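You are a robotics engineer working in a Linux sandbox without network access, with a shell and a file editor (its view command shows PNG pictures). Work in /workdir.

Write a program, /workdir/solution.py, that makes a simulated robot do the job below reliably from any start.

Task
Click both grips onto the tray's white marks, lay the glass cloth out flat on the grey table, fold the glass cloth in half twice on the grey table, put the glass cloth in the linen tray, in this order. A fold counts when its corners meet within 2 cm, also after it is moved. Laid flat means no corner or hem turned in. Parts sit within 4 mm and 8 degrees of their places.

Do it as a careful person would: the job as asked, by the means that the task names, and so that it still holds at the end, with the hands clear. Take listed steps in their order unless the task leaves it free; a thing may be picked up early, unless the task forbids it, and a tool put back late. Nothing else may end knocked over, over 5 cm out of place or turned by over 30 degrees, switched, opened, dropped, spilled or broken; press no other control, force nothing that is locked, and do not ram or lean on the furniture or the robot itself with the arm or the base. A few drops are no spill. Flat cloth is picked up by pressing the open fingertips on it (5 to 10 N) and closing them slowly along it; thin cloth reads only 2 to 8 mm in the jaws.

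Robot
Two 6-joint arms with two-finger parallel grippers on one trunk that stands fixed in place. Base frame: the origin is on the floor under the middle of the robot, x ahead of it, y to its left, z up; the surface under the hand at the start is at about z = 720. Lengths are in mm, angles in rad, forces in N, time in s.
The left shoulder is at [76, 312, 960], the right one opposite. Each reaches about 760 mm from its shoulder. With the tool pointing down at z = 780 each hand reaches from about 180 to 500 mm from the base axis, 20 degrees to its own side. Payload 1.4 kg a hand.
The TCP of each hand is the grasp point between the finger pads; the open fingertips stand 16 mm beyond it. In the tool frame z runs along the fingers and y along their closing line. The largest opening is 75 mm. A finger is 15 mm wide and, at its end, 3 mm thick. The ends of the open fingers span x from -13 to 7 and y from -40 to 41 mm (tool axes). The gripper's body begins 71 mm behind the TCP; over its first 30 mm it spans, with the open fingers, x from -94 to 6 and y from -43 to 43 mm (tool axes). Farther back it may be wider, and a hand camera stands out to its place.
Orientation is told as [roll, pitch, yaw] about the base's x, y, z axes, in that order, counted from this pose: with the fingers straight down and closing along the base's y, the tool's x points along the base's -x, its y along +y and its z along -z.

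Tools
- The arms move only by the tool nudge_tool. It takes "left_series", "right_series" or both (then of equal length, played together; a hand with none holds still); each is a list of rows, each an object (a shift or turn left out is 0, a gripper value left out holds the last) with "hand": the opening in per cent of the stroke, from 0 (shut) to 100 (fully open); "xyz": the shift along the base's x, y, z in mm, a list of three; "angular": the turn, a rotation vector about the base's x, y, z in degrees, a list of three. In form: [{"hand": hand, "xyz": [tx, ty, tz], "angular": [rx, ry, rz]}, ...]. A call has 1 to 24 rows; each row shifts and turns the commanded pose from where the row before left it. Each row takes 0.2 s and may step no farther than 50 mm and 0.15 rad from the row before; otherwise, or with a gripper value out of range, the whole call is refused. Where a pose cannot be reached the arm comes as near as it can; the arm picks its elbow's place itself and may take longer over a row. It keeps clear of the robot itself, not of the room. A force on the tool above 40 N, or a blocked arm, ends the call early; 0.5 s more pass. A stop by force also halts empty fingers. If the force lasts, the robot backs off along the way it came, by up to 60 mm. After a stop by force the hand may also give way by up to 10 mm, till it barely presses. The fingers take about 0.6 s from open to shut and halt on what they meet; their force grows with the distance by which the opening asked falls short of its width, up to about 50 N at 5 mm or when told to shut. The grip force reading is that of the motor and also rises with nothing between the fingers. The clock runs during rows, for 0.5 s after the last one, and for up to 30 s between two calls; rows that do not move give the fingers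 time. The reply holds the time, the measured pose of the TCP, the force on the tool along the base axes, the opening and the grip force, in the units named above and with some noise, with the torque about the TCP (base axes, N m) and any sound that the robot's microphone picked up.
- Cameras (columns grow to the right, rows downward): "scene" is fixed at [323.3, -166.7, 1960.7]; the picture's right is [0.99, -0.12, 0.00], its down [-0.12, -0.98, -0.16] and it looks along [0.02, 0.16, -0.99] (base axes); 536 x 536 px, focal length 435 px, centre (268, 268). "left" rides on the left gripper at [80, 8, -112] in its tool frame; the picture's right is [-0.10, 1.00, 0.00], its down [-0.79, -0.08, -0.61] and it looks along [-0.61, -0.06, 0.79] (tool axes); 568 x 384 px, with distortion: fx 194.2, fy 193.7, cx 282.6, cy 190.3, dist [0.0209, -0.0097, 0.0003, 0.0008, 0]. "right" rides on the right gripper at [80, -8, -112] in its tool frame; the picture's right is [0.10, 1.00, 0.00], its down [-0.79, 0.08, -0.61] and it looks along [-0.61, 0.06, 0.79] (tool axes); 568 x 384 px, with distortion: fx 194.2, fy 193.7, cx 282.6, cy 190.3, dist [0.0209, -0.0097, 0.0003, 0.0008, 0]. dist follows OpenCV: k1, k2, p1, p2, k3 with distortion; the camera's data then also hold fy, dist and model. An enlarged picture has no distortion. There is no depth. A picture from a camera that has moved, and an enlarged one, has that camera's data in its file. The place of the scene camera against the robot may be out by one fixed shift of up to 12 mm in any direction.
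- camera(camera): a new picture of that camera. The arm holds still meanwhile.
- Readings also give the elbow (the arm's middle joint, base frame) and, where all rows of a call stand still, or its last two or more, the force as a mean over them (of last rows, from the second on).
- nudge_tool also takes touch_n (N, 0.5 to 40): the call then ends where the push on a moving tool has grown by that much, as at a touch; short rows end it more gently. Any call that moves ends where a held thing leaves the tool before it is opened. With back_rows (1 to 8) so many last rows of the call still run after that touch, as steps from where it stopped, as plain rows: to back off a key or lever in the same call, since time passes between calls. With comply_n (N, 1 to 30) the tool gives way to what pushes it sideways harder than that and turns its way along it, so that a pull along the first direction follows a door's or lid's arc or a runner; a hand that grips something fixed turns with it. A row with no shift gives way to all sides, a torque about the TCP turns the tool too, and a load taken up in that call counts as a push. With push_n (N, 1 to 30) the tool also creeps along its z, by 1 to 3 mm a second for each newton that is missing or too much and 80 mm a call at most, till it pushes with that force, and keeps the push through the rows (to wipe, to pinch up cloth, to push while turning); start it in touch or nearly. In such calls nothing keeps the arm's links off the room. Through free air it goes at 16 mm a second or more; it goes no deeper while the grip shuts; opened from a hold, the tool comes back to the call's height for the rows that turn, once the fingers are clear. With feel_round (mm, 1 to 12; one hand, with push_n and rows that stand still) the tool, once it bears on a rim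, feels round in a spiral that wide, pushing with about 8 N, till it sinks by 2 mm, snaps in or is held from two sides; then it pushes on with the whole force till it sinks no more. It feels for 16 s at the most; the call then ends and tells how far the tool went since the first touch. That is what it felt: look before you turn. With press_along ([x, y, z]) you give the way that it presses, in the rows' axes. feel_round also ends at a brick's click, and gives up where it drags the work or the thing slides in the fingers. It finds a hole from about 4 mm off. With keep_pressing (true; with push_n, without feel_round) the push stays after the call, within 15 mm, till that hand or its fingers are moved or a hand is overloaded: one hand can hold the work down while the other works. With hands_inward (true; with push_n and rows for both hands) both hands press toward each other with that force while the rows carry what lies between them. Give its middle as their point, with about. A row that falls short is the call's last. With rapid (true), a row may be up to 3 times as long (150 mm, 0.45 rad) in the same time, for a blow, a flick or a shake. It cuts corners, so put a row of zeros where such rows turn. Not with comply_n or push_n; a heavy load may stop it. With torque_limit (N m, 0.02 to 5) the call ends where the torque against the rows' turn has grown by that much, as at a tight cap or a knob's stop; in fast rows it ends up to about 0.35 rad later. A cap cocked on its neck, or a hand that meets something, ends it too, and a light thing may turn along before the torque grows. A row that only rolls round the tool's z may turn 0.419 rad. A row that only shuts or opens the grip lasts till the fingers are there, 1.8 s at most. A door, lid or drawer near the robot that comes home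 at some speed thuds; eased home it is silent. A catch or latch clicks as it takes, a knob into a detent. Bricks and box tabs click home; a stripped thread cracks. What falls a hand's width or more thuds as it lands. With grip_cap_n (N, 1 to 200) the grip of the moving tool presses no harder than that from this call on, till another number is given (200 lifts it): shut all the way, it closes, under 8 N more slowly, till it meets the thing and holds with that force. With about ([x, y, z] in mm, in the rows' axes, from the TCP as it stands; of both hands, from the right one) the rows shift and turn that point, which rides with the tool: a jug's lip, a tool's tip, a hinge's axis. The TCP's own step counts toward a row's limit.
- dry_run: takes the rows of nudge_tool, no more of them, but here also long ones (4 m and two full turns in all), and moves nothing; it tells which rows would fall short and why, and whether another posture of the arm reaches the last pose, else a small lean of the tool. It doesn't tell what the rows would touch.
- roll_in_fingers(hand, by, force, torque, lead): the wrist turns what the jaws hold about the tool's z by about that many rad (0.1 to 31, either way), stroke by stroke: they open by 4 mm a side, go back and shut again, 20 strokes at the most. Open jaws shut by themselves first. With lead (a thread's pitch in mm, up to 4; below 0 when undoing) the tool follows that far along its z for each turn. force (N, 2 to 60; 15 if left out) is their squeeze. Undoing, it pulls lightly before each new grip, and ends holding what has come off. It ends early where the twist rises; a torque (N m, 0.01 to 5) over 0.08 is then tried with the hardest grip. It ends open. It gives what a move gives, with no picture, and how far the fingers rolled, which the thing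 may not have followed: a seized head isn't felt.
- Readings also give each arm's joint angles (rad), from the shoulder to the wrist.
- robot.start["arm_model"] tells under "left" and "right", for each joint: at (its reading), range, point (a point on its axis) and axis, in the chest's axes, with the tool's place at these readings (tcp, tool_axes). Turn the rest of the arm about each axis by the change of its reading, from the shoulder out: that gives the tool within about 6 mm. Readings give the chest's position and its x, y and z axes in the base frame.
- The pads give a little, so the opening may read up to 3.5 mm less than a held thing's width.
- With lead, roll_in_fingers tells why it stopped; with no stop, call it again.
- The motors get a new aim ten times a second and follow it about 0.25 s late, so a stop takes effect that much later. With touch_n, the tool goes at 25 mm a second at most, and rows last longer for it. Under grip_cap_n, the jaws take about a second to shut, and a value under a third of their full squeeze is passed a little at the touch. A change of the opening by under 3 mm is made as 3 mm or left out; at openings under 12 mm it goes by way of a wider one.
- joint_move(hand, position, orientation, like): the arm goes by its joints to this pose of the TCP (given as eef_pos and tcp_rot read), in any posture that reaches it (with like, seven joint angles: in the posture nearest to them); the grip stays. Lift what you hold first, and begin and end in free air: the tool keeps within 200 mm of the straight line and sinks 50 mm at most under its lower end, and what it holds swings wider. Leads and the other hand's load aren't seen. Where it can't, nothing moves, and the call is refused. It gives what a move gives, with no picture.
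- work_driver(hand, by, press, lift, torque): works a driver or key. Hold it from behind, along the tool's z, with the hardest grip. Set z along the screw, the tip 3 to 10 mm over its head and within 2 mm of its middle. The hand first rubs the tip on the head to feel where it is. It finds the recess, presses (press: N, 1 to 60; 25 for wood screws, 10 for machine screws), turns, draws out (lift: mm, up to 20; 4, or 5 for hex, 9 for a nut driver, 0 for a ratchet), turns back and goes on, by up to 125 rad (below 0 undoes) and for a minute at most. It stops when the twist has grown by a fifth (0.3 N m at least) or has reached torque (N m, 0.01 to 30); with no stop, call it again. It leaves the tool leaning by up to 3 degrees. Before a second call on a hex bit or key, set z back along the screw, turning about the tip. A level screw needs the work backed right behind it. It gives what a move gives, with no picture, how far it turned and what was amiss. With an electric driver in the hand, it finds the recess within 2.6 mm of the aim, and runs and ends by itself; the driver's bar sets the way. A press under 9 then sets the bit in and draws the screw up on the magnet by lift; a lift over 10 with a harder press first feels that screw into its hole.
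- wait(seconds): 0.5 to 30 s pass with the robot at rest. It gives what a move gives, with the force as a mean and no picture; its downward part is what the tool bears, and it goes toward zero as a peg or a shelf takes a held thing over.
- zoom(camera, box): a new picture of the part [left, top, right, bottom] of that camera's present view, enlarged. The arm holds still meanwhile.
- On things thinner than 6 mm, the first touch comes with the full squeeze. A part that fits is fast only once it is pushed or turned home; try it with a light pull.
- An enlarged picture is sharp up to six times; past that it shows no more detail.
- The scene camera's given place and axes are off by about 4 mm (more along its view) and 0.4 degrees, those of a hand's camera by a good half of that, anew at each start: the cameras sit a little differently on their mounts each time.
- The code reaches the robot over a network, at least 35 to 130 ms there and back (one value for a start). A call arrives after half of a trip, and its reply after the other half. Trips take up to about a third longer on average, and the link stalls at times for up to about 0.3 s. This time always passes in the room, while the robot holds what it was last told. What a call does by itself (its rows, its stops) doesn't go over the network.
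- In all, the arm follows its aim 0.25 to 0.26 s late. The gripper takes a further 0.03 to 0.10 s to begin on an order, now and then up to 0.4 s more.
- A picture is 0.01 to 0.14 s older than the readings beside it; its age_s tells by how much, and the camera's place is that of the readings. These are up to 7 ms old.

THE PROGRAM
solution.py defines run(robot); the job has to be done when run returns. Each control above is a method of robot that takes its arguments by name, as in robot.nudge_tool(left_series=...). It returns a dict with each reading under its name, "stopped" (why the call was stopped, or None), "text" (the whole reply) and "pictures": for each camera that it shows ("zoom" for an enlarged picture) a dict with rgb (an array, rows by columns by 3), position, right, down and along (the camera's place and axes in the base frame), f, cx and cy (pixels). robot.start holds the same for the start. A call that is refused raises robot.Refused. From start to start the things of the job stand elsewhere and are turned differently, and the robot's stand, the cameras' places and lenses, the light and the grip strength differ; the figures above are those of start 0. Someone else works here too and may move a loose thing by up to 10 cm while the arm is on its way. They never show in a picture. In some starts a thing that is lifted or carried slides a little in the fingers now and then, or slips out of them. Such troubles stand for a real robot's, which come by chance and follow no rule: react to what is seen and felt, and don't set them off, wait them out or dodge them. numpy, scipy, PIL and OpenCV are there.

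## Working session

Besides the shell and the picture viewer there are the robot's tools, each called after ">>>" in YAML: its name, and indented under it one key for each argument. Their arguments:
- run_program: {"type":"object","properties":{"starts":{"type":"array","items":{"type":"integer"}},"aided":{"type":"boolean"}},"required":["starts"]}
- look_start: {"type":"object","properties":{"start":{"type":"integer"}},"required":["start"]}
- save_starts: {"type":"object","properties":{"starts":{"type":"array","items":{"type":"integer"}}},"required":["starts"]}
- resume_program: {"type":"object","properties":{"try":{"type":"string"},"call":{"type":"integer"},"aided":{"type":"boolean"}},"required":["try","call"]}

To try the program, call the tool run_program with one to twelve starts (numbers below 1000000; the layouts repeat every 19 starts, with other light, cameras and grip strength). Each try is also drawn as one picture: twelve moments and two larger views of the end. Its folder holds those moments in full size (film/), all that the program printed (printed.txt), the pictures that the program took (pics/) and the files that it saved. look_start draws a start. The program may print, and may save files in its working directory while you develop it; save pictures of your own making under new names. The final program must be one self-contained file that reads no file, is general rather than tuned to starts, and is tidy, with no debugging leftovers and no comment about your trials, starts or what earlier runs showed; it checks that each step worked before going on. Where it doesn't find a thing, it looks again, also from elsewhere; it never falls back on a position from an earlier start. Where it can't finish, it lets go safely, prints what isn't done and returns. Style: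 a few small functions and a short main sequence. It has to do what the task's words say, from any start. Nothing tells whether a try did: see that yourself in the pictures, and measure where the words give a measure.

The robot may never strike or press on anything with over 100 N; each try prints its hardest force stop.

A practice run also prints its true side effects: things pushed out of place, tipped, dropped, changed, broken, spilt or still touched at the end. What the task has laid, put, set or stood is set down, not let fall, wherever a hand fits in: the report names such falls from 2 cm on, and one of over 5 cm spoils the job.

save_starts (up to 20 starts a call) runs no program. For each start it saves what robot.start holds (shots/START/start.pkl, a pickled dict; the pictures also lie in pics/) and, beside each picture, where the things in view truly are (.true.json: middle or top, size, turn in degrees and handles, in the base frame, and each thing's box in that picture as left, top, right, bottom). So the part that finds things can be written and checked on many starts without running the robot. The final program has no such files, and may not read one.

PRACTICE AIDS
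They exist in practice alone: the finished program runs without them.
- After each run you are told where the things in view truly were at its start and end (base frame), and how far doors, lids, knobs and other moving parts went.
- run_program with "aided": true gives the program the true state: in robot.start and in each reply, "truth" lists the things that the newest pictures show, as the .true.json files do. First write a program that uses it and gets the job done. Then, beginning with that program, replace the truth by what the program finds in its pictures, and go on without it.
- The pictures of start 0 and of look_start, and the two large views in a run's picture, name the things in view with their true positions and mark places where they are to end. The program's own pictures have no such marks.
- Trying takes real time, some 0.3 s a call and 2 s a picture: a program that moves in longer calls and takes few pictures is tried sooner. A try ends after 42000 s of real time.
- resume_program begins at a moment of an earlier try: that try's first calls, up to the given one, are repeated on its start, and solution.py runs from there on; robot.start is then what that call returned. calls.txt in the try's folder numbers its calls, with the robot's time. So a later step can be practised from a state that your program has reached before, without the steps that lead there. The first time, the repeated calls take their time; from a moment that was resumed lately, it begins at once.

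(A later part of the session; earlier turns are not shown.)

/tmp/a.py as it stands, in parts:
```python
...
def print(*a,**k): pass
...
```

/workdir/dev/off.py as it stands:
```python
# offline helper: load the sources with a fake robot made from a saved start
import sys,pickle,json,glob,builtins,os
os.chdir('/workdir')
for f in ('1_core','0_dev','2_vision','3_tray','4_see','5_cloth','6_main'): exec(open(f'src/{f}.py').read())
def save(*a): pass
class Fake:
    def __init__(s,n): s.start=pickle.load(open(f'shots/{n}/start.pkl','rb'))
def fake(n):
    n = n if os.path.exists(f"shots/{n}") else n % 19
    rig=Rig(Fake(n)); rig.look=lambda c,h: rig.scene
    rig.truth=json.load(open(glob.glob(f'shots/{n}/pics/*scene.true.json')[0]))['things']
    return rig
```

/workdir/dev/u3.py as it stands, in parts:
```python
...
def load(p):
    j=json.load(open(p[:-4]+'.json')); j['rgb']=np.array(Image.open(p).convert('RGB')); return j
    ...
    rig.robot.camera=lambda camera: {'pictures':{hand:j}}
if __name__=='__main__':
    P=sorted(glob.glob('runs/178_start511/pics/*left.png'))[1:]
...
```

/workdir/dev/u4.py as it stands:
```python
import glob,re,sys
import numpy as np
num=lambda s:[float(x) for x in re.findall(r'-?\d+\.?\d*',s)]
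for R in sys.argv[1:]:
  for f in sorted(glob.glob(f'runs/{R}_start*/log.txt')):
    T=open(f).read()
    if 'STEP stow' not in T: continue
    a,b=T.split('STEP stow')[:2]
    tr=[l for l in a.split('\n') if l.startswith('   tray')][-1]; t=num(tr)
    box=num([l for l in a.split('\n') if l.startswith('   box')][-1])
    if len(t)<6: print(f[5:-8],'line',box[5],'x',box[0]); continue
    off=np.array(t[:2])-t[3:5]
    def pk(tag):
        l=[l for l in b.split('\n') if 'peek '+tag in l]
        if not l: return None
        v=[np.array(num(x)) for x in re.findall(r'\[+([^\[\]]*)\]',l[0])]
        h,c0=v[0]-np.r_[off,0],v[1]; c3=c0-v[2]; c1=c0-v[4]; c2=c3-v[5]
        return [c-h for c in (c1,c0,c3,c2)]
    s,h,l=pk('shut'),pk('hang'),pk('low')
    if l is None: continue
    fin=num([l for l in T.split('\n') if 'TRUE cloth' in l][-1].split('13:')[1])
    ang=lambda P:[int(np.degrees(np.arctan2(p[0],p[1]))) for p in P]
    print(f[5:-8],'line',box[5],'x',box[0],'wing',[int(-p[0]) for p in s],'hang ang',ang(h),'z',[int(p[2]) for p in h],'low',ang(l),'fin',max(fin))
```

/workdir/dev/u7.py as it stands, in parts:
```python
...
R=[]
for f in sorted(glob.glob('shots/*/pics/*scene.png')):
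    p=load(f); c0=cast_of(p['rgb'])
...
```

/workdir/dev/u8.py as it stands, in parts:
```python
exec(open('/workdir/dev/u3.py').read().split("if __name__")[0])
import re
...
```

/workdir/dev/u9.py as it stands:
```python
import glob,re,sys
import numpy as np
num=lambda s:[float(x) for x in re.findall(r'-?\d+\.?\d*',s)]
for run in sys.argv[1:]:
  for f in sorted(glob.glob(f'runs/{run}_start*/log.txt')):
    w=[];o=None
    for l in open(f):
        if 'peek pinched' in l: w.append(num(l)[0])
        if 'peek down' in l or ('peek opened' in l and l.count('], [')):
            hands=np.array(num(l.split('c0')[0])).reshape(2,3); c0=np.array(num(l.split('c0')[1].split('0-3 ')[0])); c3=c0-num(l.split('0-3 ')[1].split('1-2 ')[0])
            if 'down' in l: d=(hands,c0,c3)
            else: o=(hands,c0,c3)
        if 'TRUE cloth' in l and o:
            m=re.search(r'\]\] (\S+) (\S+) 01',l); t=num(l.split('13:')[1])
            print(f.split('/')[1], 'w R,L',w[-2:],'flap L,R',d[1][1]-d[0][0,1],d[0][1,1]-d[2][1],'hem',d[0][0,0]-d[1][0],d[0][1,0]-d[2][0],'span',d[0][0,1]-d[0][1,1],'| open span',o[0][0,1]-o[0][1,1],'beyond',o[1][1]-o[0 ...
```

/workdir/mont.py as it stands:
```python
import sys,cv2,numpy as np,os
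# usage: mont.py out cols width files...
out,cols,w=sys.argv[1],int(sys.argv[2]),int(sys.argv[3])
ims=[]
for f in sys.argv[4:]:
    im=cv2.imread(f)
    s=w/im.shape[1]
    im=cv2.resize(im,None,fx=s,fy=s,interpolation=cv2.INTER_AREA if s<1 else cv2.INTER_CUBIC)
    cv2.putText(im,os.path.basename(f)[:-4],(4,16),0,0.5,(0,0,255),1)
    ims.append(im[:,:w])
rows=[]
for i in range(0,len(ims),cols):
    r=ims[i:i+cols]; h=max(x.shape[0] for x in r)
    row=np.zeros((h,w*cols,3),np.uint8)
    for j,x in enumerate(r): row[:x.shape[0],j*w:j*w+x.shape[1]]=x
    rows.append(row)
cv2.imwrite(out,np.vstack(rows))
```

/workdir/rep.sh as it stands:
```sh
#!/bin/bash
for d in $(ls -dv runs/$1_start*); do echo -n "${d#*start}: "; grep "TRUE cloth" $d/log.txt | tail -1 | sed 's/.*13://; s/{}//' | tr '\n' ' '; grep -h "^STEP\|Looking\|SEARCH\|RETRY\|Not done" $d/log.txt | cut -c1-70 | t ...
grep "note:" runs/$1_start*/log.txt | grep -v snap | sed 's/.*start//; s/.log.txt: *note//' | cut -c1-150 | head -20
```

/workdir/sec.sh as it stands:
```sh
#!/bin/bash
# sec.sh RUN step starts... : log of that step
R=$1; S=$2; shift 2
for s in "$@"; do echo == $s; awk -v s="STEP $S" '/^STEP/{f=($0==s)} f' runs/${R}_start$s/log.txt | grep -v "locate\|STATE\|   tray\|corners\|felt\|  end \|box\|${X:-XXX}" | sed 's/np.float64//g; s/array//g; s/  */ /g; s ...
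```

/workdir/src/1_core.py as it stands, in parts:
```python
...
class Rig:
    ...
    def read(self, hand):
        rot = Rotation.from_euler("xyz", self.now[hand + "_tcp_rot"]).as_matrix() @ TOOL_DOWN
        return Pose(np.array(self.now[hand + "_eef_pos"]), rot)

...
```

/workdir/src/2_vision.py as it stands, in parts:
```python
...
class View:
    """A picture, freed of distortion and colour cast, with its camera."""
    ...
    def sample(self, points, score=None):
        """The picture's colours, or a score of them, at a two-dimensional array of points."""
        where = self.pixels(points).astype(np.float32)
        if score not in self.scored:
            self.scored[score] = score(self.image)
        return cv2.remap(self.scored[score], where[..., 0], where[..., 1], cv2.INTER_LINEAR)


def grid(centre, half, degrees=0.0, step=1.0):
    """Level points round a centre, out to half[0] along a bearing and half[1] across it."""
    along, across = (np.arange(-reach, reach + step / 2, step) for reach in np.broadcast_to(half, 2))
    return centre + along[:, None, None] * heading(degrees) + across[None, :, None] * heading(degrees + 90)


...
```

>>> run_program:
  starts: [127,128,129,130,131,132,133,134,135,136,137,138]
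  aided: true

```text
start 127: the program ran to its end; ended at 651 s after 689 calls; force stops 0; side effects: none; picture: runs/187_start127/film.png
truly, at the start (base frame, mm): linen tray middle [394.0, 358.0, 740.0], turned -94.0 degrees; tray grip middle [346.0, 382.0, 736.0], turned -94.0 degrees; tray grip middle [443.0, 335.0, 736.0], turned -94.0 degrees; glass cloth middle [439.0, -168.0, 738.0], its own corners [[384.0, -54.0, 721.0], [526.0, -78.0, 721.0], [432.0, -200.0, 743.0], [275.0, -260.0, 722.0]], 30% lying open; grey table top [547.0, 39.0, 720.0], turned -90.0 degrees; linen tray top [394.0, 358.0, 725.0], turned -4.0 degrees
truly, at the end (base frame, mm): linen tray middle [408.0, 365.0, 740.0], turned -91.0 degrees; tray grip middle [245.0, 369.0, 759.0], turned -91.0 degrees; tray grip middle [571.0, 362.0, 759.0], turned -91.0 degrees; glass cloth middle [461.0, -29.0, 721.0], its own corners [[282.0, 212.0, 721.0], [613.0, 222.0, 721.0], [635.0, -269.0, 721.0], [302.0, -281.0, 722.0]], 99% lying open; grey table top [547.0, 39.0, 720.0], turned -90.0 degrees; linen tray top [408.0, 365.0, 725.0], turned -1.0 degrees
FAILED folding the cloth and putting it in the tray it does not lie flat

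start 128: the program ran to its end; ended at 476 s after 493 calls; force stops 0; side effects: none; picture: runs/187_start128/film.png
truly, at the start (base frame, mm): linen tray middle [449.0, 234.0, 740.0], turned -84.0 degrees; tray grip middle [398.0, 249.0, 736.0], turned -84.0 degrees; tray grip middle [501.0, 220.0, 736.0], turned -84.0 degrees; glass cloth middle [489.0, -268.0, 738.0], its own corners [[434.0, -154.0, 721.0], [576.0, -178.0, 721.0], [482.0, -300.0, 743.0], [325.0, -360.0, 722.0]], 30% lying open; grey table top [597.0, -61.0, 720.0], turned -90.0 degrees; linen tray top [449.0, 234.0, 725.0], turned 6.0 degrees
truly, at the end (base frame, mm): linen tray middle [458.0, 242.0, 740.0], turned -81.0 degrees; tray grip middle [297.0, 216.0, 759.0], turned -81.0 degrees; tray grip middle [619.0, 268.0, 759.0], turned -81.0 degrees; glass cloth middle [482.0, 254.0, 728.0], its own corners [[595.0, 347.0, 727.0], [594.0, 335.0, 726.0], [585.0, 351.0, 729.0], [587.0, 354.0, 726.0]], 27% lying open; grey table top [597.0, -61.0, 720.0], turned -90.0 degrees; linen tray top [458.0, 242.0, 725.0], turned 9.0 degrees

start 129: the program ran to its end; ended at 530 s after 516 calls; force stops 0; side effects: none; picture: runs/187_start129/film.png
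truly, at the start (base frame, mm): linen tray middle [442.0, 255.0, 740.0], turned -89.0 degrees; tray grip middle [392.0, 273.0, 736.0], turned -89.0 degrees; tray grip middle [493.0, 236.0, 736.0], turned -89.0 degrees; glass cloth middle [489.0, -268.0, 738.0], its own corners [[434.0, -154.0, 721.0], [576.0, -178.0, 721.0], [482.0, -300.0, 743.0], [325.0, -360.0, 722.0]], 30% lying open; grey table top [597.0, -61.0, 720.0], turned -90.0 degrees; linen tray top [442.0, 255.0, 725.0], turned 1.0 degrees
truly, at the end (base frame, mm): linen tray middle [444.0, 260.0, 740.0], turned -88.0 degrees; tray grip middle [281.0, 253.0, 759.0], turned -88.0 degrees; tray grip middle [607.0, 266.0, 759.0], turned -88.0 degrees; glass cloth middle [451.0, 272.0, 728.0], its own corners [[559.0, 367.0, 728.0], [558.0, 359.0, 726.0], [564.0, 357.0, 732.0], [566.0, 362.0, 727.0]], 27% lying open; grey table top [597.0, -61.0, 720.0], turned -90.0 degrees; linen tray top [444.0, 260.0, 725.0], turned 2.0 degrees

start 130: the program ran to its end; ended at 468 s after 489 calls; force stops 0; side effects: none; picture: runs/187_start130/film.png
truly, at the start (base frame, mm): linen tray middle [400.0, 364.0, 740.0], turned -94.0 degrees; tray grip middle [352.0, 388.0, 736.0], turned -94.0 degrees; tray grip middle [448.0, 340.0, 736.0], turned -94.0 degrees; glass cloth middle [439.0, -168.0, 738.0], its own corners [[384.0, -54.0, 721.0], [526.0, -78.0, 721.0], [432.0, -200.0, 743.0], [275.0, -260.0, 722.0]], 30% lying open; grey table top [547.0, 39.0, 720.0], turned -90.0 degrees; linen tray top [400.0, 364.0, 725.0], turned -4.0 degrees
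truly, at the end (base frame, mm): linen tray middle [414.0, 375.0, 740.0], turned -92.0 degrees; tray grip middle [251.0, 380.0, 759.0], turned -92.0 degrees; tray grip middle [577.0, 369.0, 759.0], turned -92.0 degrees; glass cloth middle [427.0, 388.0, 728.0], its own corners [[556.0, 460.0, 727.0], [554.0, 450.0, 726.0], [552.0, 452.0, 732.0], [556.0, 454.0, 729.0]], 26% lying open; grey table top [547.0, 39.0, 720.0], turned -90.0 degrees; linen tray top [414.0, 375.0, 725.0], turned -2.0 degrees

start 131: the program ran to its end; ended at 541 s after 543 calls; force stops 0; side effects: none; picture: runs/187_start131/film.png
truly, at the start (base frame, mm): linen tray middle [397.0, 372.0, 740.0], turned -91.0 degrees; tray grip middle [348.0, 393.0, 736.0], turned -91.0 degrees; tray grip middle [447.0, 351.0, 736.0], turned -91.0 degrees; glass cloth middle [439.0, -168.0, 738.0], its own corners [[384.0, -54.0, 721.0], [526.0, -78.0, 721.0], [432.0, -200.0, 743.0], [275.0, -260.0, 722.0]], 30% lying open; grey table top [547.0, 39.0, 720.0], turned -90.0 degrees; linen tray top [397.0, 372.0, 725.0], turned -1.0 degrees
truly, at the end (base frame, mm): linen tray middle [399.0, 381.0, 740.0], turned -90.0 degrees; tray grip middle [236.0, 382.0, 759.0], turned -90.0 degrees; tray grip middle [562.0, 381.0, 759.0], turned -90.0 degrees; glass cloth middle [435.0, 390.0, 728.0], its own corners [[560.0, 460.0, 726.0], [545.0, 458.0, 726.0], [560.0, 465.0, 729.0], [559.0, 472.0, 727.0]], 26% lying open; grey table top [547.0, 39.0, 720.0], turned -90.0 degrees; linen tray top [399.0, 381.0, 725.0], turned 0.0 degrees

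start 132: the program ran to its end; ended at 552 s after 523 calls; force stops 0; side effects: none; picture: runs/187_start132/film.png
truly, at the start (base frame, mm): linen tray middle [442.0, 273.0, 740.0], turned -90.0 degrees; tray grip middle [392.0, 293.0, 736.0], turned -90.0 degrees; tray grip middle [492.0, 253.0, 736.0], turned -90.0 degrees; glass cloth middle [489.0, -268.0, 738.0], its own corners [[434.0, -154.0, 721.0], [576.0, -178.0, 721.0], [482.0, -300.0, 743.0], [325.0, -360.0, 722.0]], 30% lying open; grey table top [597.0, -61.0, 720.0], turned -90.0 degrees; linen tray top [442.0, 273.0, 725.0], turned 0.0 degrees
truly, at the end (base frame, mm): linen tray middle [453.0, 283.0, 740.0], turned -88.0 degrees; tray grip middle [290.0, 277.0, 759.0], turned -88.0 degrees; tray grip middle [616.0, 290.0, 759.0], turned -88.0 degrees; glass cloth middle [459.0, 293.0, 728.0], its own corners [[575.0, 381.0, 728.0], [575.0, 370.0, 726.0], [573.0, 374.0, 732.0], [577.0, 373.0, 728.0]], 26% lying open; grey table top [597.0, -61.0, 720.0], turned -90.0 degrees; linen tray top [453.0, 283.0, 725.0], turned 2.0 degrees

start 133: the program ran to its end; ended at 559 s after 532 calls; force stops 0; side effects: none; picture: runs/187_start133/film.png
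truly, at the start (base frame, mm): linen tray middle [442.0, 261.0, 740.0], turned -90.0 degrees; tray grip middle [393.0, 281.0, 736.0], turned -90.0 degrees; tray grip middle [492.0, 241.0, 736.0], turned -90.0 degrees; glass cloth middle [489.0, -268.0, 738.0], its own corners [[434.0, -154.0, 721.0], [576.0, -178.0, 721.0], [482.0, -300.0, 743.0], [325.0, -360.0, 722.0]], 30% lying open; grey table top [597.0, -61.0, 720.0], turned -90.0 degrees; linen tray top [442.0, 261.0, 725.0], turned 0.0 degrees
truly, at the end (base frame, mm): linen tray middle [448.0, 265.0, 740.0], turned -88.0 degrees; tray grip middle [285.0, 259.0, 759.0], turned -88.0 degrees; tray grip middle [611.0, 270.0, 759.0], turned -88.0 degrees; glass cloth middle [475.0, 274.0, 728.0], its own corners [[593.0, 354.0, 727.0], [591.0, 346.0, 726.0], [594.0, 350.0, 735.0], [595.0, 355.0, 729.0]], 27% lying open; grey table top [597.0, -61.0, 720.0], turned -90.0 degrees; linen tray top [448.0, 265.0, 725.0], turned 2.0 degrees

start 134: the program ran to its end; ended at 493 s after 502 calls; force stops 1, the hardest at 53 N; side effects: none; picture: runs/187_start134/film.png
truly, at the start (base frame, mm): linen tray middle [440.0, 248.0, 740.0], turned -91.0 degrees; tray grip middle [391.0, 270.0, 736.0], turned -91.0 degrees; tray grip middle [490.0, 227.0, 736.0], turned -91.0 degrees; glass cloth middle [489.0, -268.0, 738.0], its own corners [[434.0, -154.0, 721.0], [576.0, -178.0, 721.0], [482.0, -300.0, 743.0], [325.0, -360.0, 722.0]], 30% lying open; grey table top [597.0, -61.0, 720.0], turned -90.0 degrees; linen tray top [440.0, 248.0, 725.0], turned -1.0 degrees
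truly, at the end (base frame, mm): linen tray middle [445.0, 255.0, 740.0], turned -91.0 degrees; tray grip middle [282.0, 257.0, 759.0], turned -90.0 degrees; tray grip middle [608.0, 253.0, 759.0], turned -91.0 degrees; glass cloth middle [456.0, 270.0, 728.0], its own corners [[574.0, 351.0, 728.0], [571.0, 351.0, 726.0], [575.0, 343.0, 730.0], [578.0, 347.0, 728.0]], 27% lying open; grey table top [597.0, -61.0, 720.0], turned -90.0 degrees; linen tray top [445.0, 255.0, 725.0], turned -1.0 degrees

start 135: the program ran to its end; ended at 537 s after 562 calls; force stops 0; side effects: none; picture: runs/187_start135/film.png
truly, at the start (base frame, mm): linen tray middle [405.0, 291.0, 740.0], turned -80.0 degrees; tray grip middle [352.0, 303.0, 736.0], turned -80.0 degrees; tray grip middle [457.0, 280.0, 736.0], turned -80.0 degrees; glass cloth middle [439.0, -218.0, 738.0], its own corners [[384.0, -104.0, 721.0], [526.0, -128.0, 721.0], [432.0, -250.0, 743.0], [275.0, -310.0, 722.0]], 30% lying open; grey table top [547.0, -11.0, 720.0], turned -90.0 degrees; linen tray top [405.0, 291.0, 725.0], turned 10.0 degrees
truly, at the end (base frame, mm): linen tray middle [414.0, 301.0, 740.0], turned -78.0 degrees; tray grip middle [255.0, 267.0, 759.0], turned -78.0 degrees; tray grip middle [574.0, 336.0, 759.0], turned -78.0 degrees; glass cloth middle [430.0, 315.0, 728.0], its own corners [[528.0, 422.0, 728.0], [528.0, 415.0, 726.0], [531.0, 407.0, 731.0], [534.0, 415.0, 728.0]], 27% lying open; grey table top [547.0, -11.0, 720.0], turned -90.0 degrees; linen tray top [414.0, 301.0, 725.0], turned 12.0 degrees

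start 136: the program ran to its end; ended at 566 s after 543 calls; force stops 0; side effects: none; picture: runs/187_start136/film.png
truly, at the start (base frame, mm): linen tray middle [454.0, 299.0, 740.0], turned -93.0 degrees; tray grip middle [405.0, 321.0, 736.0], turned -93.0 degrees; tray grip middle [503.0, 276.0, 736.0], turned -93.0 degrees; glass cloth middle [489.0, -218.0, 738.0], its own corners [[434.0, -104.0, 721.0], [576.0, -128.0, 721.0], [482.0, -250.0, 743.0], [325.0, -310.0, 722.0]], 30% lying open; grey table top [597.0, -11.0, 720.0], turned -90.0 degrees; linen tray top [454.0, 299.0, 725.0], turned -3.0 degrees
truly, at the end (base frame, mm): linen tray middle [466.0, 311.0, 740.0], turned -89.0 degrees; tray grip middle [303.0, 308.0, 759.0], turned -89.0 degrees; tray grip middle [629.0, 314.0, 759.0], turned -89.0 degrees; glass cloth middle [479.0, 315.0, 728.0], its own corners [[604.0, 393.0, 726.0], [603.0, 377.0, 726.0], [598.0, 388.0, 730.0], [603.0, 390.0, 728.0]], 26% lying open; grey table top [597.0, -11.0, 720.0], turned -90.0 degrees; linen tray top [466.0, 311.0, 725.0], turned 1.0 degrees

start 137: the program ran to its end; ended at 648 s after 644 calls; force stops 0; side effects: none; picture: runs/187_start137/film.png
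truly, at the start (base frame, mm): linen tray middle [390.0, 259.0, 740.0], turned -89.0 degrees; tray grip middle [339.0, 278.0, 736.0], turned -89.0 degrees; tray grip middle [440.0, 240.0, 736.0], turned -89.0 degrees; glass cloth middle [439.0, -268.0, 738.0], its own corners [[384.0, -154.0, 721.0], [526.0, -178.0, 721.0], [432.0, -300.0, 743.0], [275.0, -360.0, 722.0]], 30% lying open; grey table top [547.0, -61.0, 720.0], turned -90.0 degrees; linen tray top [390.0, 259.0, 725.0], turned 1.0 degrees
truly, at the end (base frame, mm): linen tray middle [403.0, 269.0, 740.0], turned -86.0 degrees; tray grip middle [240.0, 257.0, 759.0], turned -86.0 degrees; tray grip middle [565.0, 282.0, 759.0], turned -85.0 degrees; glass cloth middle [419.0, 275.0, 729.0], its own corners [[538.0, 373.0, 726.0], [510.0, 290.0, 726.0], [510.0, 359.0, 742.0], [517.0, 364.0, 736.0]], 27% lying open; grey table top [547.0, -61.0, 720.0], turned -90.0 degrees; linen tray top [403.0, 269.0, 725.0], turned 4.0 degrees

start 138: the program ran to its end; ended at 486 s after 492 calls; force stops 0; side effects: none; picture: runs/187_start138/film.png
truly, at the start (base frame, mm): linen tray middle [447.0, 250.0, 740.0], turned -99.0 degrees; tray grip middle [401.0, 278.0, 736.0], turned -99.0 degrees; tray grip middle [493.0, 222.0, 736.0], turned -99.0 degrees; glass cloth middle [489.0, -268.0, 738.0], its own corners [[434.0, -154.0, 721.0], [576.0, -178.0, 721.0], [482.0, -300.0, 743.0], [325.0, -360.0, 722.0]], 30% lying open; grey table top [597.0, -61.0, 720.0], turned -90.0 degrees; linen tray top [447.0, 250.0, 725.0], turned -9.0 degrees
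truly, at the end (base frame, mm): linen tray middle [457.0, 257.0, 740.0], turned -97.0 degrees; tray grip middle [295.0, 276.0, 759.0], turned -96.0 degrees; tray grip middle [619.0, 237.0, 759.0], turned -97.0 degrees; glass cloth middle [471.0, 261.0, 728.0], its own corners [[604.0, 331.0, 728.0], [599.0, 327.0, 726.0], [589.0, 325.0, 731.0], [591.0, 330.0, 729.0]], 27% lying open; grey table top [597.0, -61.0, 720.0], turned -90.0 degrees; linen tray top [457.0, 257.0, 725.0], turned -7.0 degrees
```

```bash
cd /workdir; ./rep.sh 187 | cut -c1-330; python3 dev/u9.py 187 | cut -c1-150; grep "box\|shows\|sides" runs/187_start127/log.txt | cut -c1-200 | head -24
```

```text
127:  [331.2 491.5 333.2 493.4 596.6 591.4]  spread spread spread spread spread spread Not done: folding the cloth and putting it in the tray (it does not li home 
128:  [12.1 18.6  4.7 10.7 11.  20.2]  spread spread fold1 fold2 uncurl slide stow home 
129:  [ 8.3  8.7  7.3  8.7 11.9  8.6]  spread spread fold1 fold2 uncurl slide stow home 
130:  [10.2  6.6  5.4  6.3 10.2  5.4]  spread spread fold1 fold2 uncurl slide stow home 
131:  [15.1 16.8  7.3 12.1  5.8 19.8]  spread spread fold1 fold2 uncurl slide stow home 
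132:  [11.2  7.5  5.7  8.2  8.3  4.1]  spread spread fold1 fold2 unroll uncurl slide stow home 
133:  [ 8.3 10.3  7.9  3.   9.  10.3]  spread spread fold1 fold2 uncurl slide stow home 
134:  [3.6 9.8 5.4 5.7 8.3 8.3]  spread spread fold1 fold2 uncurl slide stow home 
135:  [ 7.3  9.9  9.1  9.2 15.6  6.3]  spread spread fold1 fold2 uncurl slide stow home 
136:  [16.  12.7  5.7  3.7  8.8 13.2]  spread spread fold1 fold2 uncurl slide stow home 
137:  [87.6 70.8 10.5 24.9 35.2 75. ]  spread spread fold1 fold2 uncurl slide stow home 
138:  [ 6.7 11.4  5.7 13.1 16.4  9.1]  spread spread fold1 fold2 uncurl slide stow home 
128: 80.3 ['left hand out of reach, approached as far as the arm can: row 2 (row 2: joint 4 at its end (1 is at the shoulder); short by 6.0 mm and 0.0
130: 364.3 ['stopped in row 6 (left hand): the held thing left the tool; the commanded pose is now the measured one']
134: 334.7 ['stopped in row 4 (right hand): the held thing left the tool; the commanded pose is now the measured one']
136: 442.6 ['stopped in row 6 (left hand): the held thing left the tool; the commanded pose is now the measured one']
187_start127 w R,L [2.9, 2.9] flap L,R 22.0 4.0 hem 22.0 -8.0 span 409.0 | open span 437.0 beyond 20.0 2.0 len 501.0 -> 493.7 0.98 727.0
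187_start127 w R,L [2.2, 2.9] flap L,R 25.0 4.0 hem 14.0 -3.0 span 408.0 | open span 432.0 beyond 23.0 1.0 len 498.0 -> 491.4 0.99 727.0
187_start127 w R,L [2.2, 2.2] flap L,R 24.0 4.0 hem 12.0 -5.0 span 407.0 | open span 433.0 beyond 24.0 3.0 len 502.0 -> 492.4 0.99 727.0
187_start127 w R,L [2.2, 2.9] flap L,R 26.0 6.0 hem 15.0 -9.0 span 407.0 | open span 433.0 beyond 24.0 3.0 len 502.0 -> 493.6 0.99 727.0
187_start127 w R,L [2.5, 2.2] flap L,R 26.0 5.0 hem 14.0 -6.0 span 405.0 | open span 432.0 beyond 25.0 3.0 len 502.0 -> 493.4 0.99 727.0
187_start128 w R,L [2.5, 2.0] flap L,R 6.0 11.0 hem 9.0 1.0 span 417.0 | open span 444.0 beyond 9.0 7.0 len 502.0 -> 490.0 0.98 727.0
187_start129 w R,L [2.8, 2.1] flap L,R 11.0 4.0 hem 15.0 7.0 span 418.0 | open span 446.0 beyond 11.0 2.0 len 501.0 -> 491.0 0.99 727.0
187_start130 w R,L [2.6, 2.1] flap L,R 22.0 8.0 hem 14.0 6.0 span 405.0 | open span 431.0 beyond 21.0 5.0 len 499.0 -> 490.0 0.97 728.0
187_start131 w R,L [2.5, 2.0] flap L,R 26.0 1.0 hem 22.0 0.0 span 409.0 | open span 442.0 beyond 25.0 -1.0 len 508.0 -> 492.3 0.98 726.0
187_start132 w R,L [2.1, 2.1] flap L,R 21.0 0.0 hem 20.0 6.0 span 414.0 | open span 440.0 beyond 21.0 -3.0 len 500.0 -> 492.1 0.98 727.0
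187_start133 w R,L [2.5, 2.5] flap L,R 9.0 16.0 hem 3.0 11.0 span 409.0 | open span 436.0 beyond 8.0 13.0 len 499.0 -> 493.1 0.99 727.0
187_start134 w R,L [2.5, 1.5] flap L,R 27.0 6.0 hem 25.0 11.0 span 400.0 | open span 431.0 beyond 28.0 3.0 len 504.0 -> 492.0 0.98 726.0
187_start135 w R,L [2.2, 2.7] flap L,R 17.0 8.0 hem 8.0 -3.0 span 413.0 | open span 441.0 beyond 14.0 5.0 len 502.0 -> 494.1 0.98 727.0
187_start136 w R,L [2.0, 2.7] flap L,R 27.0 10.0 hem 14.0 -14.0 span 397.0 | open span 423.0 beyond 27.0 7.0 len 499.0 -> 491.6 0.99 727.0
187_start137 w R,L [2.3, 2.8] flap L,R 12.0 5.0 hem 15.0 20.0 span 421.0 | open span 450.0 beyond 11.0 3.0 len 506.0 -> 493.1 0.98 727.0
187_start138 w R,L [2.1, 2.1] flap L,R 12.0 6.0 hem 14.0 -9.0 span 416.0 | open span 447.0 beyond 12.0 2.0 len 503.0 -> 490.5 0.99 727.0
   box [ 435.3 -193.   722. ] [293.4 191. ] -27.9 folds 0 edge 516.2166334641511
   box [ 434.2 -139.5  722. ] [391.5 222.5] -14.3 folds 0 edge 516.2166334641511
   box [423.3 -33.3 722. ] [494.2 236.7] 3.2 folds 0 edge 516.2166334641511
   box [423.6 -33.3 722. ] [491.  237.3] 2.4 folds 0 edge 516.2166334641511
   box [423.5 -32.9 722. ] [491.  237.4] 2.4 folds 0 edge 516.2166334641511
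   box [425. -33. 722.] [492.2 237.1] 2.8 folds 0 edge 516.2166334641511
   box [424.8 -33.  722. ] [491.3 237.1] 2.5 folds 0 edge 516.2166334641511
```

```bash
cd /workdir && ls runs/187_start127/d*_cloth.png | sed -n 3p > /tmp/l; ls -v runs/187_start127/pics/*zoom.png | tail -2 >> /tmp/l; python3 mont.py m.png 3 560 $(cat /tmp/l); grep -n "note\|force" runs/187_start134/log.txt | cut -c1-200; grep -n -i "stop\|force" runs/187_start134/calls.txt | head -5 | cut -c1-300; cat runs/187_start134/printed.txt | head; W=190 ./sec.sh 187 stow 137; W=190 ./sec.sh 187 slide 137;  python3 dev/u4.py 187 | cut -c1-200
```

```text
18:   note: 25.7 ['heard: snap']
42:   note: 76.2 ['heard: snap', 'stopped in row 5 (left hand): the force on the tool passed its limit at 53 N (the readings are from after the stop); the commanded pose is now the mea']
143:   note: 334.7 ['stopped in row 4 (right hand): the held thing left the tool; the commanded pose is now the measured one']
== 137
STEP stow
 lean 10
 peek under [[340, 417, 728]] c0 [254 445 702] 0-3 [-12 4 -17] 1-2 [-12 1 -25] 0-1 [-7 4 -3] 3-2 [ -7 1 -11]
 peek up [[341, 414, 764]] c0 [265 455 718] 0-3 [ -3 16 -23] 1-2 [ -3 18 -33] 0-1 [-5 5 4] 3-2 [-5 7 -6]
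 peek shut 4.9 [[337, 433, 743]] c0 [267 454 713] 0-3 [ -2 19 -28] 1-2 [ -1 20 -31] 0-1 [-8 3 -3] 3-2 [-7 4 -6]
 peek hang [[469, 298, 986]] c0 [420 367 964] 0-3 [ 7 42 20] 1-2 [ 72 -25 -19] 0-1 [-66 71 40] 3-2 [-1 4 1]
 holding left [664.2 297.1 831.5] -14 0
 holding left [689.2 297. 786.5] -14 0
 holding left [699.2 296.9 759.5] -21 0
 peek low [[697, 296, 760]] c0 [718 378 767] 0-3 [45 21 -1] 1-2 [ 47 -56 -41] 0-1 [ 2 81 41] 3-2 [4 4 1]
 holding left [706.2 296.9 759.5] -21 0
 holding left [712.2 296.8 759.5] -21 0
 holding left [734.2 296.7 759.5] -28 0
 holding left [737.2 296.7 786.5] -28 0
 holding left [729.2 296.7 831.5] -28 0
 T [[751, 380, 726], [717, 298, 726], [723, 368, 742], [730, 372, 736]] 0.27 747.0  [88.8 72.1 10. 24.6 34.4 75.8] {}
== 137
STEP slide
 miss [6.4 9.7 0. ]
 seen [ 6.4 14. 0. ]
 miss [ 4. -1.3 0. ]
 seen [4. 4. 0.]
 miss [ 3.2 -4.4 0. ]
 seen [3.2 1. 0. ]
 peek slid [[342, 379, 738]] c0 [254 446 703] 0-3 [-12 5 -15] 1-2 [-12 1 -24] 0-1 [-7 4 -3] 3-2 [ -7 0 -12]
 T [[254, 446, 703], [261, 441, 705], [272, 441, 729], [266, 441, 717]] 0.26 738.0  [ 8.8 26.4 13.4 19.1 32. 13. ] {}
 rolled 4.0
187_start128 line -0.3 x 352.5 wing [48, 61, 67, 65] hang ang [-10, -49, -90, -99] z [10, 4, -25, -22] low [3, -14, -23, -36] fin 20.2
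187_start129 line 3.7 x 350.9 wing [65, 72, 63, 59] hang ang [4, -10, -38, -56] z [-15, -17, -8, -12] low [14, 13, -2, -19] fin 11.9
187_start130 line 4.6 x 356.3 wing [52, 67, 59, 56] hang ang [-2, -17, -23, -26] z [5, 6, 11, 7] low [-2, -9, -17, -26] fin 10.2
187_start131 line 9.2 x 362.1 wing [61, 66, 72, 64] hang ang [14, -4, -43, -50] z [-14, -10, -29, -25] low [32, 23, 14, -7] fin 19.8
187_start132 line 0.5 x 358.0 wing [62, 73, 61, 62] hang ang [4, 2, -3, -22] z [-4, -6, -4, -4] low [16, 11, 3, -13] fin 11.2
187_start133 line 0.7 x 344.9 wing [52, 61, 61, 54] hang ang [-3, -11, -18, -25] z [7, 7, 13, 12] low [9, 5, -8, -32] fin 10.3
187_start134 line 5.0 x 350.7 wing [59, 63, 54, 52] hang ang [9, -33, -57, -62] z [-10, -15, -18, -16] low [15, 12, -9, -25] fin 9.8
187_start135 line 0.5 x 344.0 wing [63, 68, 58, 54] hang ang [-7, -13, -22, -28] z [2, 2, 14, 12] low [5, 1, -13, -28] fin 15.6
187_start136 line 1.5 x 348.9 wing [53, 66, 61, 57] hang ang [-4, -34, -49, -66] z [1, -4, -6, -13] low [-7, -12, -29, -40] fin 16.0
187_start137 line 0.0 x 349.0 wing [55, 63, 61, 54] hang ang [101, -32, -63, -67] z [-62, -22, -42, -43] low [93, 18, -17, -21] fin 87.6
187_start138 line 2.3 x 353.8 wing [62, 68, 64, 58] hang ang [-8, -25, -39, -43] z [-3, -6, -15, -9] low [9, 3, 2, -20] fin 16.4
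```

View /workdir/m.png

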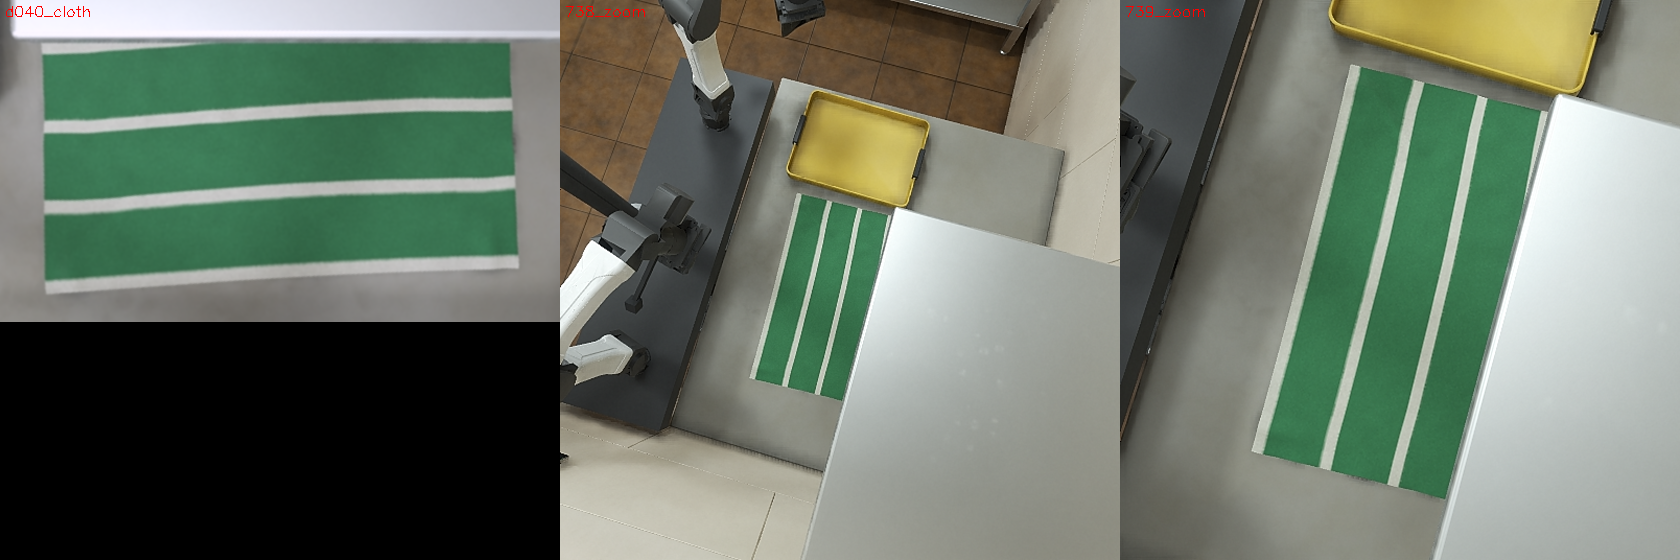

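```bash
cd /workdir && cat dev/occ.py; cat runs/187_start127/pics/000_scene.json | head -c 500; python3 - <<'E'
import json,glob
import numpy as np
R=[]
for f in glob.glob('shots/*/pics/*scene.json')+glob.glob('runs/1[5-8]*_start*/pics/000_scene.json'):
    n=int(f.split('/')[1].split('start')[-1]); j=json.load(open(f))
    R.append((n%19,n,tuple(np.round(j['position']).astype(int).tolist())))
for r in sorted(set(R)):
    if r[0] in (13,7): print(r)
E
```

```text
import sys, pickle, json, glob, numpy as np, cv2
sys.path.insert(0, "/workdir")
import importlib.util
spec = importlib.util.spec_from_file_location("__main__", "solution.py"); S = {"__name__": "__main__"}; exec(open("solution.py").read(), S)
tiles = []
for s in [int(a) for a in sys.argv[1:]]:
    st = pickle.load(open(f"shots/{s}/start.pkl", "rb"))
    v = S["View"](st["pictures"]["scene"])
    tr = json.load(open(glob.glob(f"shots/{s}/pics/*scene.true.json")[0]))
    tr = tr["things"] if isinstance(tr, dict) else tr
    t = [x for x in tr if x["name"] == "linen tray" and "centre" in x][0]
    tray = S["Tray"](np.array(t["centre"][:2]), t["yaw"] + 90, ())
    m = min(-60, tray.right_edge() - 300)
    pts = S["grid"](np.array([460, m, 722.]), (260, 330), 0, 3.3)
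    im = np.clip(v.sample(pts), 0, 255).astype(np.uint8)[::-1, ::-1, ::-1].copy()
    h, w = im.shape[:2]
    cv2.rectangle(im, (int(w / 2 - 247 / 3.3), int(h / 2 - 160 / 3.3)), (int(w / 2 + 247 / 3.3), int(h / 2 + 175 / 3.3)), (0, 0, 255), 1)
    cv2.putText(im, str(s), (2, 14), 0, 0.5, (0, 0, 255), 1)
    tiles.append(im)
while len(tiles) % 10: tiles.append(0 * tiles[0])
cv2.imwrite("m.png", np.vstack([np.hstack(tiles[i:i + 10]) for i in range(0, len(tiles), 10)]))
{"position": [461.3, -181.8, 1999.2], "right": [0.9622, 0.2723, 0.0], "down": [0.2678, -0.9461, -0.182], "along": [-0.0496, 0.1752, -0.9833], "f": 453.6, "cx": 268.0, "cy": 268.0, "age_s": 0.111}(7, 7, (213, -292, 1945))
(7, 26, (686, 82, 1967))
(7, 45, (467, -63, 1986))
(7, 64, (154, -303, 1926))
(7, 83, (545, 126, 2012))
(7, 102, (204, -134, 1975))
(7, 121, (344, 177, 1994))
(7, 311, (380, -60, 1983))
(7, 330, (419, -65, 1985))
(7, 349, (215, -237, 1972))
(7, 368, (797, 307, 1926))
(7, 387, (426, 202, 2002))
(7, 501, (291, -147, 1960))
(13, 13, (506, 134, 2015))
(13, 32, (526, 365, 1971))
(13, 51, (520, 273, 1995))
(13, 70, (117, -162, 1909))
(13, 89, (442, 1673, 1817))
(13, 108, (246, -5, 1996))
(13, 127, (461, -182, 1999))
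(13, 317, (734, 290, 1960))
(13, 336, (421, -49, 2016))
(13, 355, (538, 101, 2017))
(13, 374, (626, 439, 1936))
(13, 393, (653, 225, 1990))
(13, 507, (737, 403, 1927))
```

```bash
cd /workdir && cat > dev/occ2.py <<'E'
exec(open('/workdir/dev/u3.py').read().split("if __name__")[0])
tiles=[];seen=set();N=0
for f in sorted(glob.glob('shots/*/pics/*scene.png')):
    n=int(f.split('/')[1]); N+=1
    th=json.load(open(f[:-4]+'.true.json'))['things']; tb=[x for x in th if x['name']=='grey table'][0]['top']; edge=tb[1]+485
    p=load(f); rel=np.array(p['position'][:2])-tb[:2]
    if not (rel[0]>-190 and rel[1]<170): continue
    v=View(p); ty=min(edge-132,378); m=min(-45,ty-415)
    pts=grid(np.array([520,m+150,722.]),(290,450),0,4.5)
    im=np.clip(v.sample(pts),0,255).astype(np.uint8)[::-1,::-1,::-1].copy(); h,w=im.shape[:2]
    P=lambda x,y:(int(w/2-(y-m-150)/4.5),int(h/2-(x-520)/4.5))
    cv2.rectangle(im,P(285,m-247),P(620,m+247),(0,0,255),1); cv2.rectangle(im,P(456,ty-125),P(786,ty+125),(255,0,0),1)
    cv2.putText(im,f'{n} {int(rel[0])} {int(rel[1])}',(2,h-4),0,0.45,(0,0,255),1); tiles.append((rel[1],im))
tiles=[t[1] for t in sorted(tiles,key=lambda t:t[0])]; print(len(tiles),N)
while len(tiles)%8: tiles.append(0*tiles[0])
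cv2.imwrite('m.png',np.vstack([np.hstack(tiles[i:i+8]) for i in range(0,len(tiles),8)]))
E
python3 dev/occ2.py
```

```text
59 159
```

View /workdir/m.png

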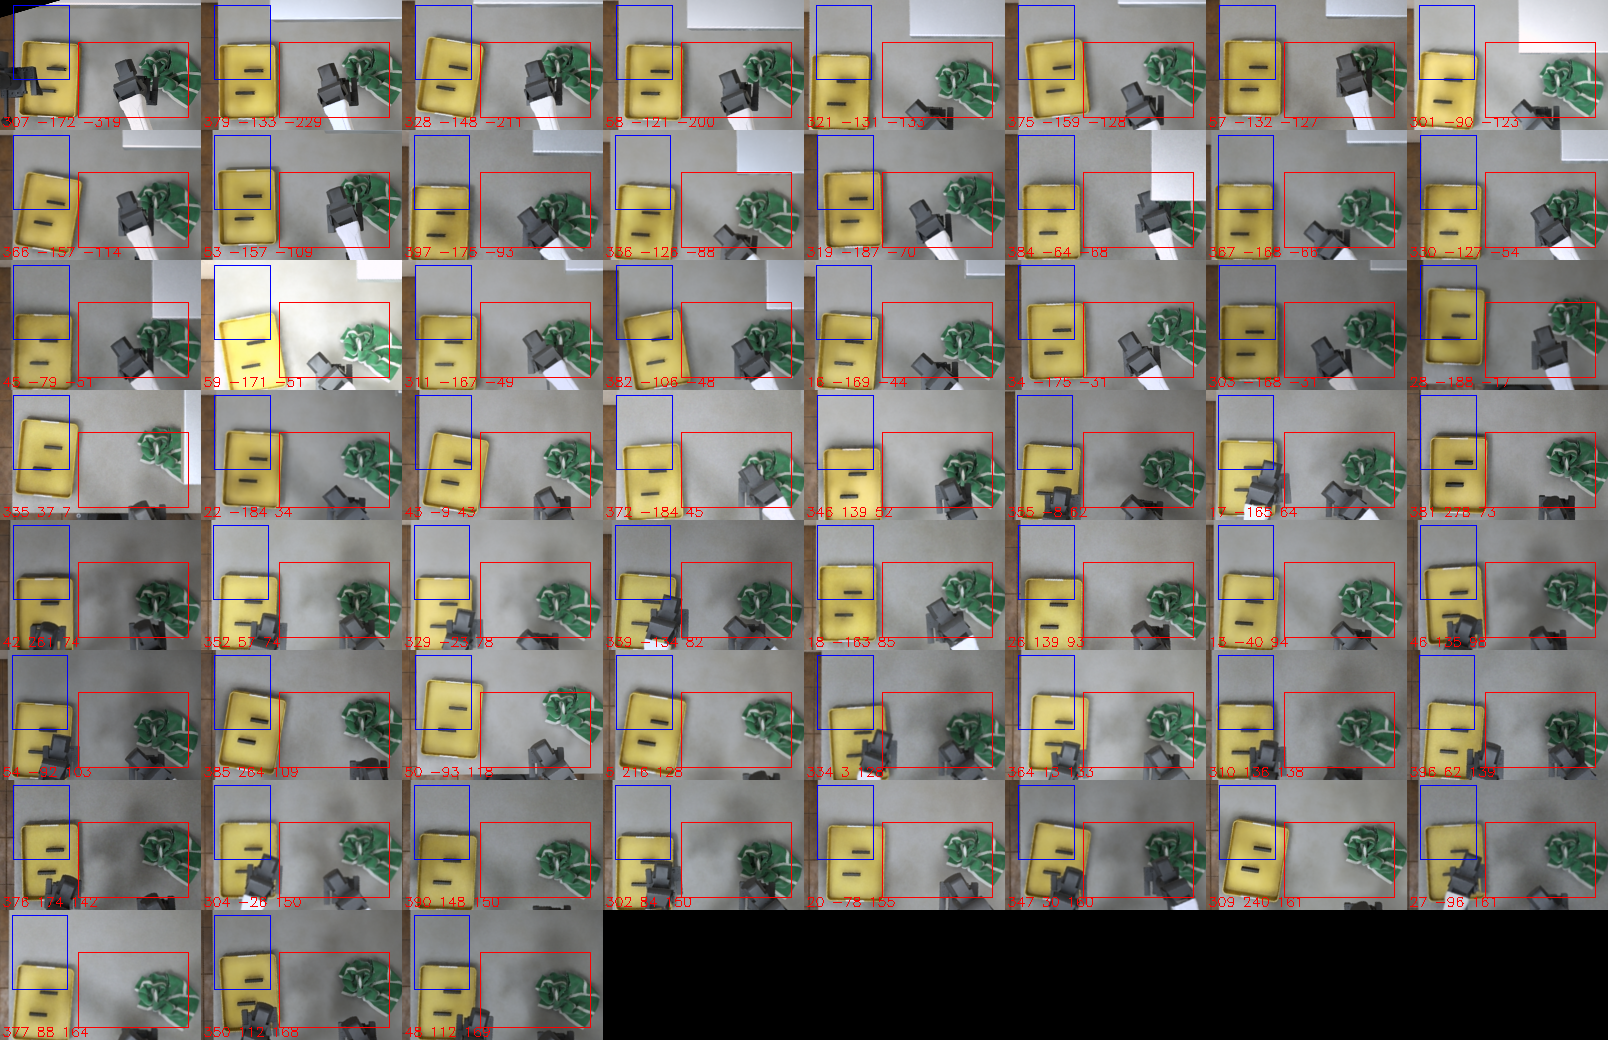

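```bash
cd /workdir && python3 mont.py m.png 4 450 $(ls -v runs/187_start137/d*_peek.png | tail -6) $(ls -v runs/187_start137/d*_cloth.png | tail -3 | head -2) $(ls -v runs/187_start133/d*_peek.png | tail -6) $(ls -v runs/187_start133/d*_cloth.png | tail -3 | head -2); cat dev/u4.py; grep -h "peek shut" runs/18[57]_start*/log.txt | cut -c1-150
```

```text
import glob,re,sys
import numpy as np
num=lambda s:[float(x) for x in re.findall(r'-?\d+\.?\d*',s)]
for R in sys.argv[1:]:
  for f in sorted(glob.glob(f'runs/{R}_start*/log.txt')):
    T=open(f).read()
    if 'STEP stow' not in T: continue
    a,b=T.split('STEP stow')[:2]
    tr=[l for l in a.split('\n') if l.startswith('   tray')][-1]; t=num(tr)
    box=num([l for l in a.split('\n') if l.startswith('   box')][-1])
    if len(t)<6: print(f[5:-8],'line',box[5],'x',box[0]); continue
    off=np.array(t[:2])-t[3:5]
    def pk(tag):
        l=[l for l in b.split('\n') if 'peek '+tag in l]
        if not l: return None
        v=[np.array(num(x)) for x in re.findall(r'\[+([^\[\]]*)\]',l[0])]
        h,c0=v[0]-np.r_[off,0],v[1]; c3=c0-v[2]; c1=c0-v[4]; c2=c3-v[5]
        return [c-h for c in (c1,c0,c3,c2)]
    s,h,l=pk('shut'),pk('hang'),pk('low')
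    if l is None: continue
    fin=num([l for l in T.split('\n') if 'TRUE cloth' in l][-1].split('13:')[1])
    ang=lambda P:[int(np.degrees(np.arctan2(p[0],p[1]))) for p in P]
    print(f[5:-8],'line',box[5],'x',box[0],'wing',[int(-p[0]) for p in s],'hang ang',ang(h),'z',[int(p[2]) for p in h],'low',ang(l),'fin',max(fin))
   peek shut 3.8 [[329, 443, 742]] c0 [271 451 731] 0-3 [2 3 0] 1-2 [  3   3 -16] 0-1 [-3  5  5] 3-2 [ -2   5 -11]
   peek shut 4.0 [[340, 372, 742]] c0 [270 396 728] 0-3 [-8 -4 -7] 1-2 [  2   0 -15] 0-1 [-11  -1   3] 3-2 [-1  3 -5]
   peek shut 4.8 [[333, 523, 739]] c0 [261 540 728] 0-3 [-13 -12  -9] 1-2 [-13 -15 -19] 0-1 [-6  4  5] 3-2 [-6  1 -5]
   peek shut 4.9 [[338, 438, 742]] c0 [262 444 727] 0-3 [ -8  -7 -10] 1-2 [ -6  -8 -20] 0-1 [-6  5  4] 3-2 [-4  4 -6]
   peek shut 3.9 [[337, 439, 743]] c0 [269 448 732] 0-3 [ -7  -2 -16] 1-2 [ -5   0 -25] 0-1 [-6  5  5] 3-2 [-4  7 -4]
   peek shut 4.7 [[338, 491, 742]] c0 [281 490 726] 0-3 [-13 -12  -9] 1-2 [ -9 -12 -21] 0-1 [-7  3  1] 3-2 [ -3   3 -11]
   peek shut 3.9 [[337, 484, 743]] c0 [274 499 728] 0-3 [-1 -1 -4] 1-2 [  3   0 -15] 0-1 [-8  4  3] 3-2 [-4  5 -8]
   peek shut 3.5 [[329, 446, 741]] c0 [276 450 726] 0-3 [ -4  -4 -14] 1-2 [ 17   8 -34] 0-1 [-19   3   0] 3-2 [  2  15 -20]
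   peek shut 4.8 [[336, 427, 742]] c0 [282 451 724] 0-3 [ 1  1 -2] 1-2 [ 11   3 -21] 0-1 [-10   2   3] 3-2 [  0   4 -16]
   peek shut 4.7 [[333, 529, 743]] c0 [261 544 727] 0-3 [-11  -8  -4] 1-2 [ -5  -7 -18] 0-1 [-7  2  4] 3-2 [ -1   3 -10]
   peek shut 3.8 [[335, 446, 743]] c0 [268 437 725] 0-3 [-11  -7  -7] 1-2 [ -9 -11 -19] 0-1 [-7  6  4] 3-2 [-5  2 -8]
   peek shut 3.8 [[334, 538, 744]] c0 [267 545 731] 0-3 [ 2 -7 -4] 1-2 [  8  -5 -13] 0-1 [-4  4  5] 3-2 [ 2  6 -4]
   peek shut 3.9 [[342, 442, 744]] c0 [287 455 727] 0-3 [ 6  3 -3] 1-2 [ 17   2 -15] 0-1 [-13   4   5] 3-2 [-2  3 -7]
   peek shut 3.6 [[332, 436, 744]] c0 [260 437 726] 0-3 [ -9 -11 -12] 1-2 [ -6 -13 -23] 0-1 [-7  5  3] 3-2 [-4  3 -8]
   peek shut 3.9 [[330, 527, 743]] c0 [261 534 738] 0-3 [ -8   1 -14] 1-2 [  4   5 -26] 0-1 [-15   0  10] 3-2 [-3  4 -2]
   peek shut 5.0 [[329, 528, 743]] c0 [258 529 725] 0-3 [ 6 -2  0] 1-2 [  3 -12  -9] 0-1 [-5  7  4] 3-2 [-8 -3 -5]
   peek shut 3.9 [[344, 432, 745]] c0 [269 441 730] 0-3 [-12  -4  -7] 1-2 [  0  -2 -18] 0-1 [-11   2   5] 3-2 [ 1  4 -6]
   peek shut 3.9 [[333, 440, 743]] c0 [283 446 740] 0-3 [  0  -3 -12] 1-2 [  2   0 -26] 0-1 [-9  3  4] 3-2 [ -7   6 -10]
   peek shut 3.8 [[329, 427, 744]] c0 [259 441 730] 0-3 [-9 -9 -8] 1-2 [ -7 -10 -24] 0-1 [-4  4  9] 3-2 [-2  3 -7]
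   peek shut 3.9 [[332, 483, 742]] c0 [272 497 729] 0-3 [-10  -6 -12] 1-2 [ -9  -6 -22] 0-1 [-5  5  2] 3-2 [-4  5 -8]
   peek shut 3.9 [[333, 475, 742]] c0 [270 500 733] 0-3 [ -5   4 -15] 1-2 [  4   6 -23] 0-1 [-13   4   2] 3-2 [-4  6 -6]
   peek shut 4.9 [[337, 433, 743]] c0 [267 454 713] 0-3 [ -2  19 -28] 1-2 [ -1  20 -31] 0-1 [-8  3 -3] 3-2 [-7  4 -6]
   peek shut 4.0 [[338, 435, 741]] c0 [276 449 732] 0-3 [-4  9 -3] 1-2 [ -4   9 -11] 0-1 [-6  3  4] 3-2 [-6  3 -4]
```

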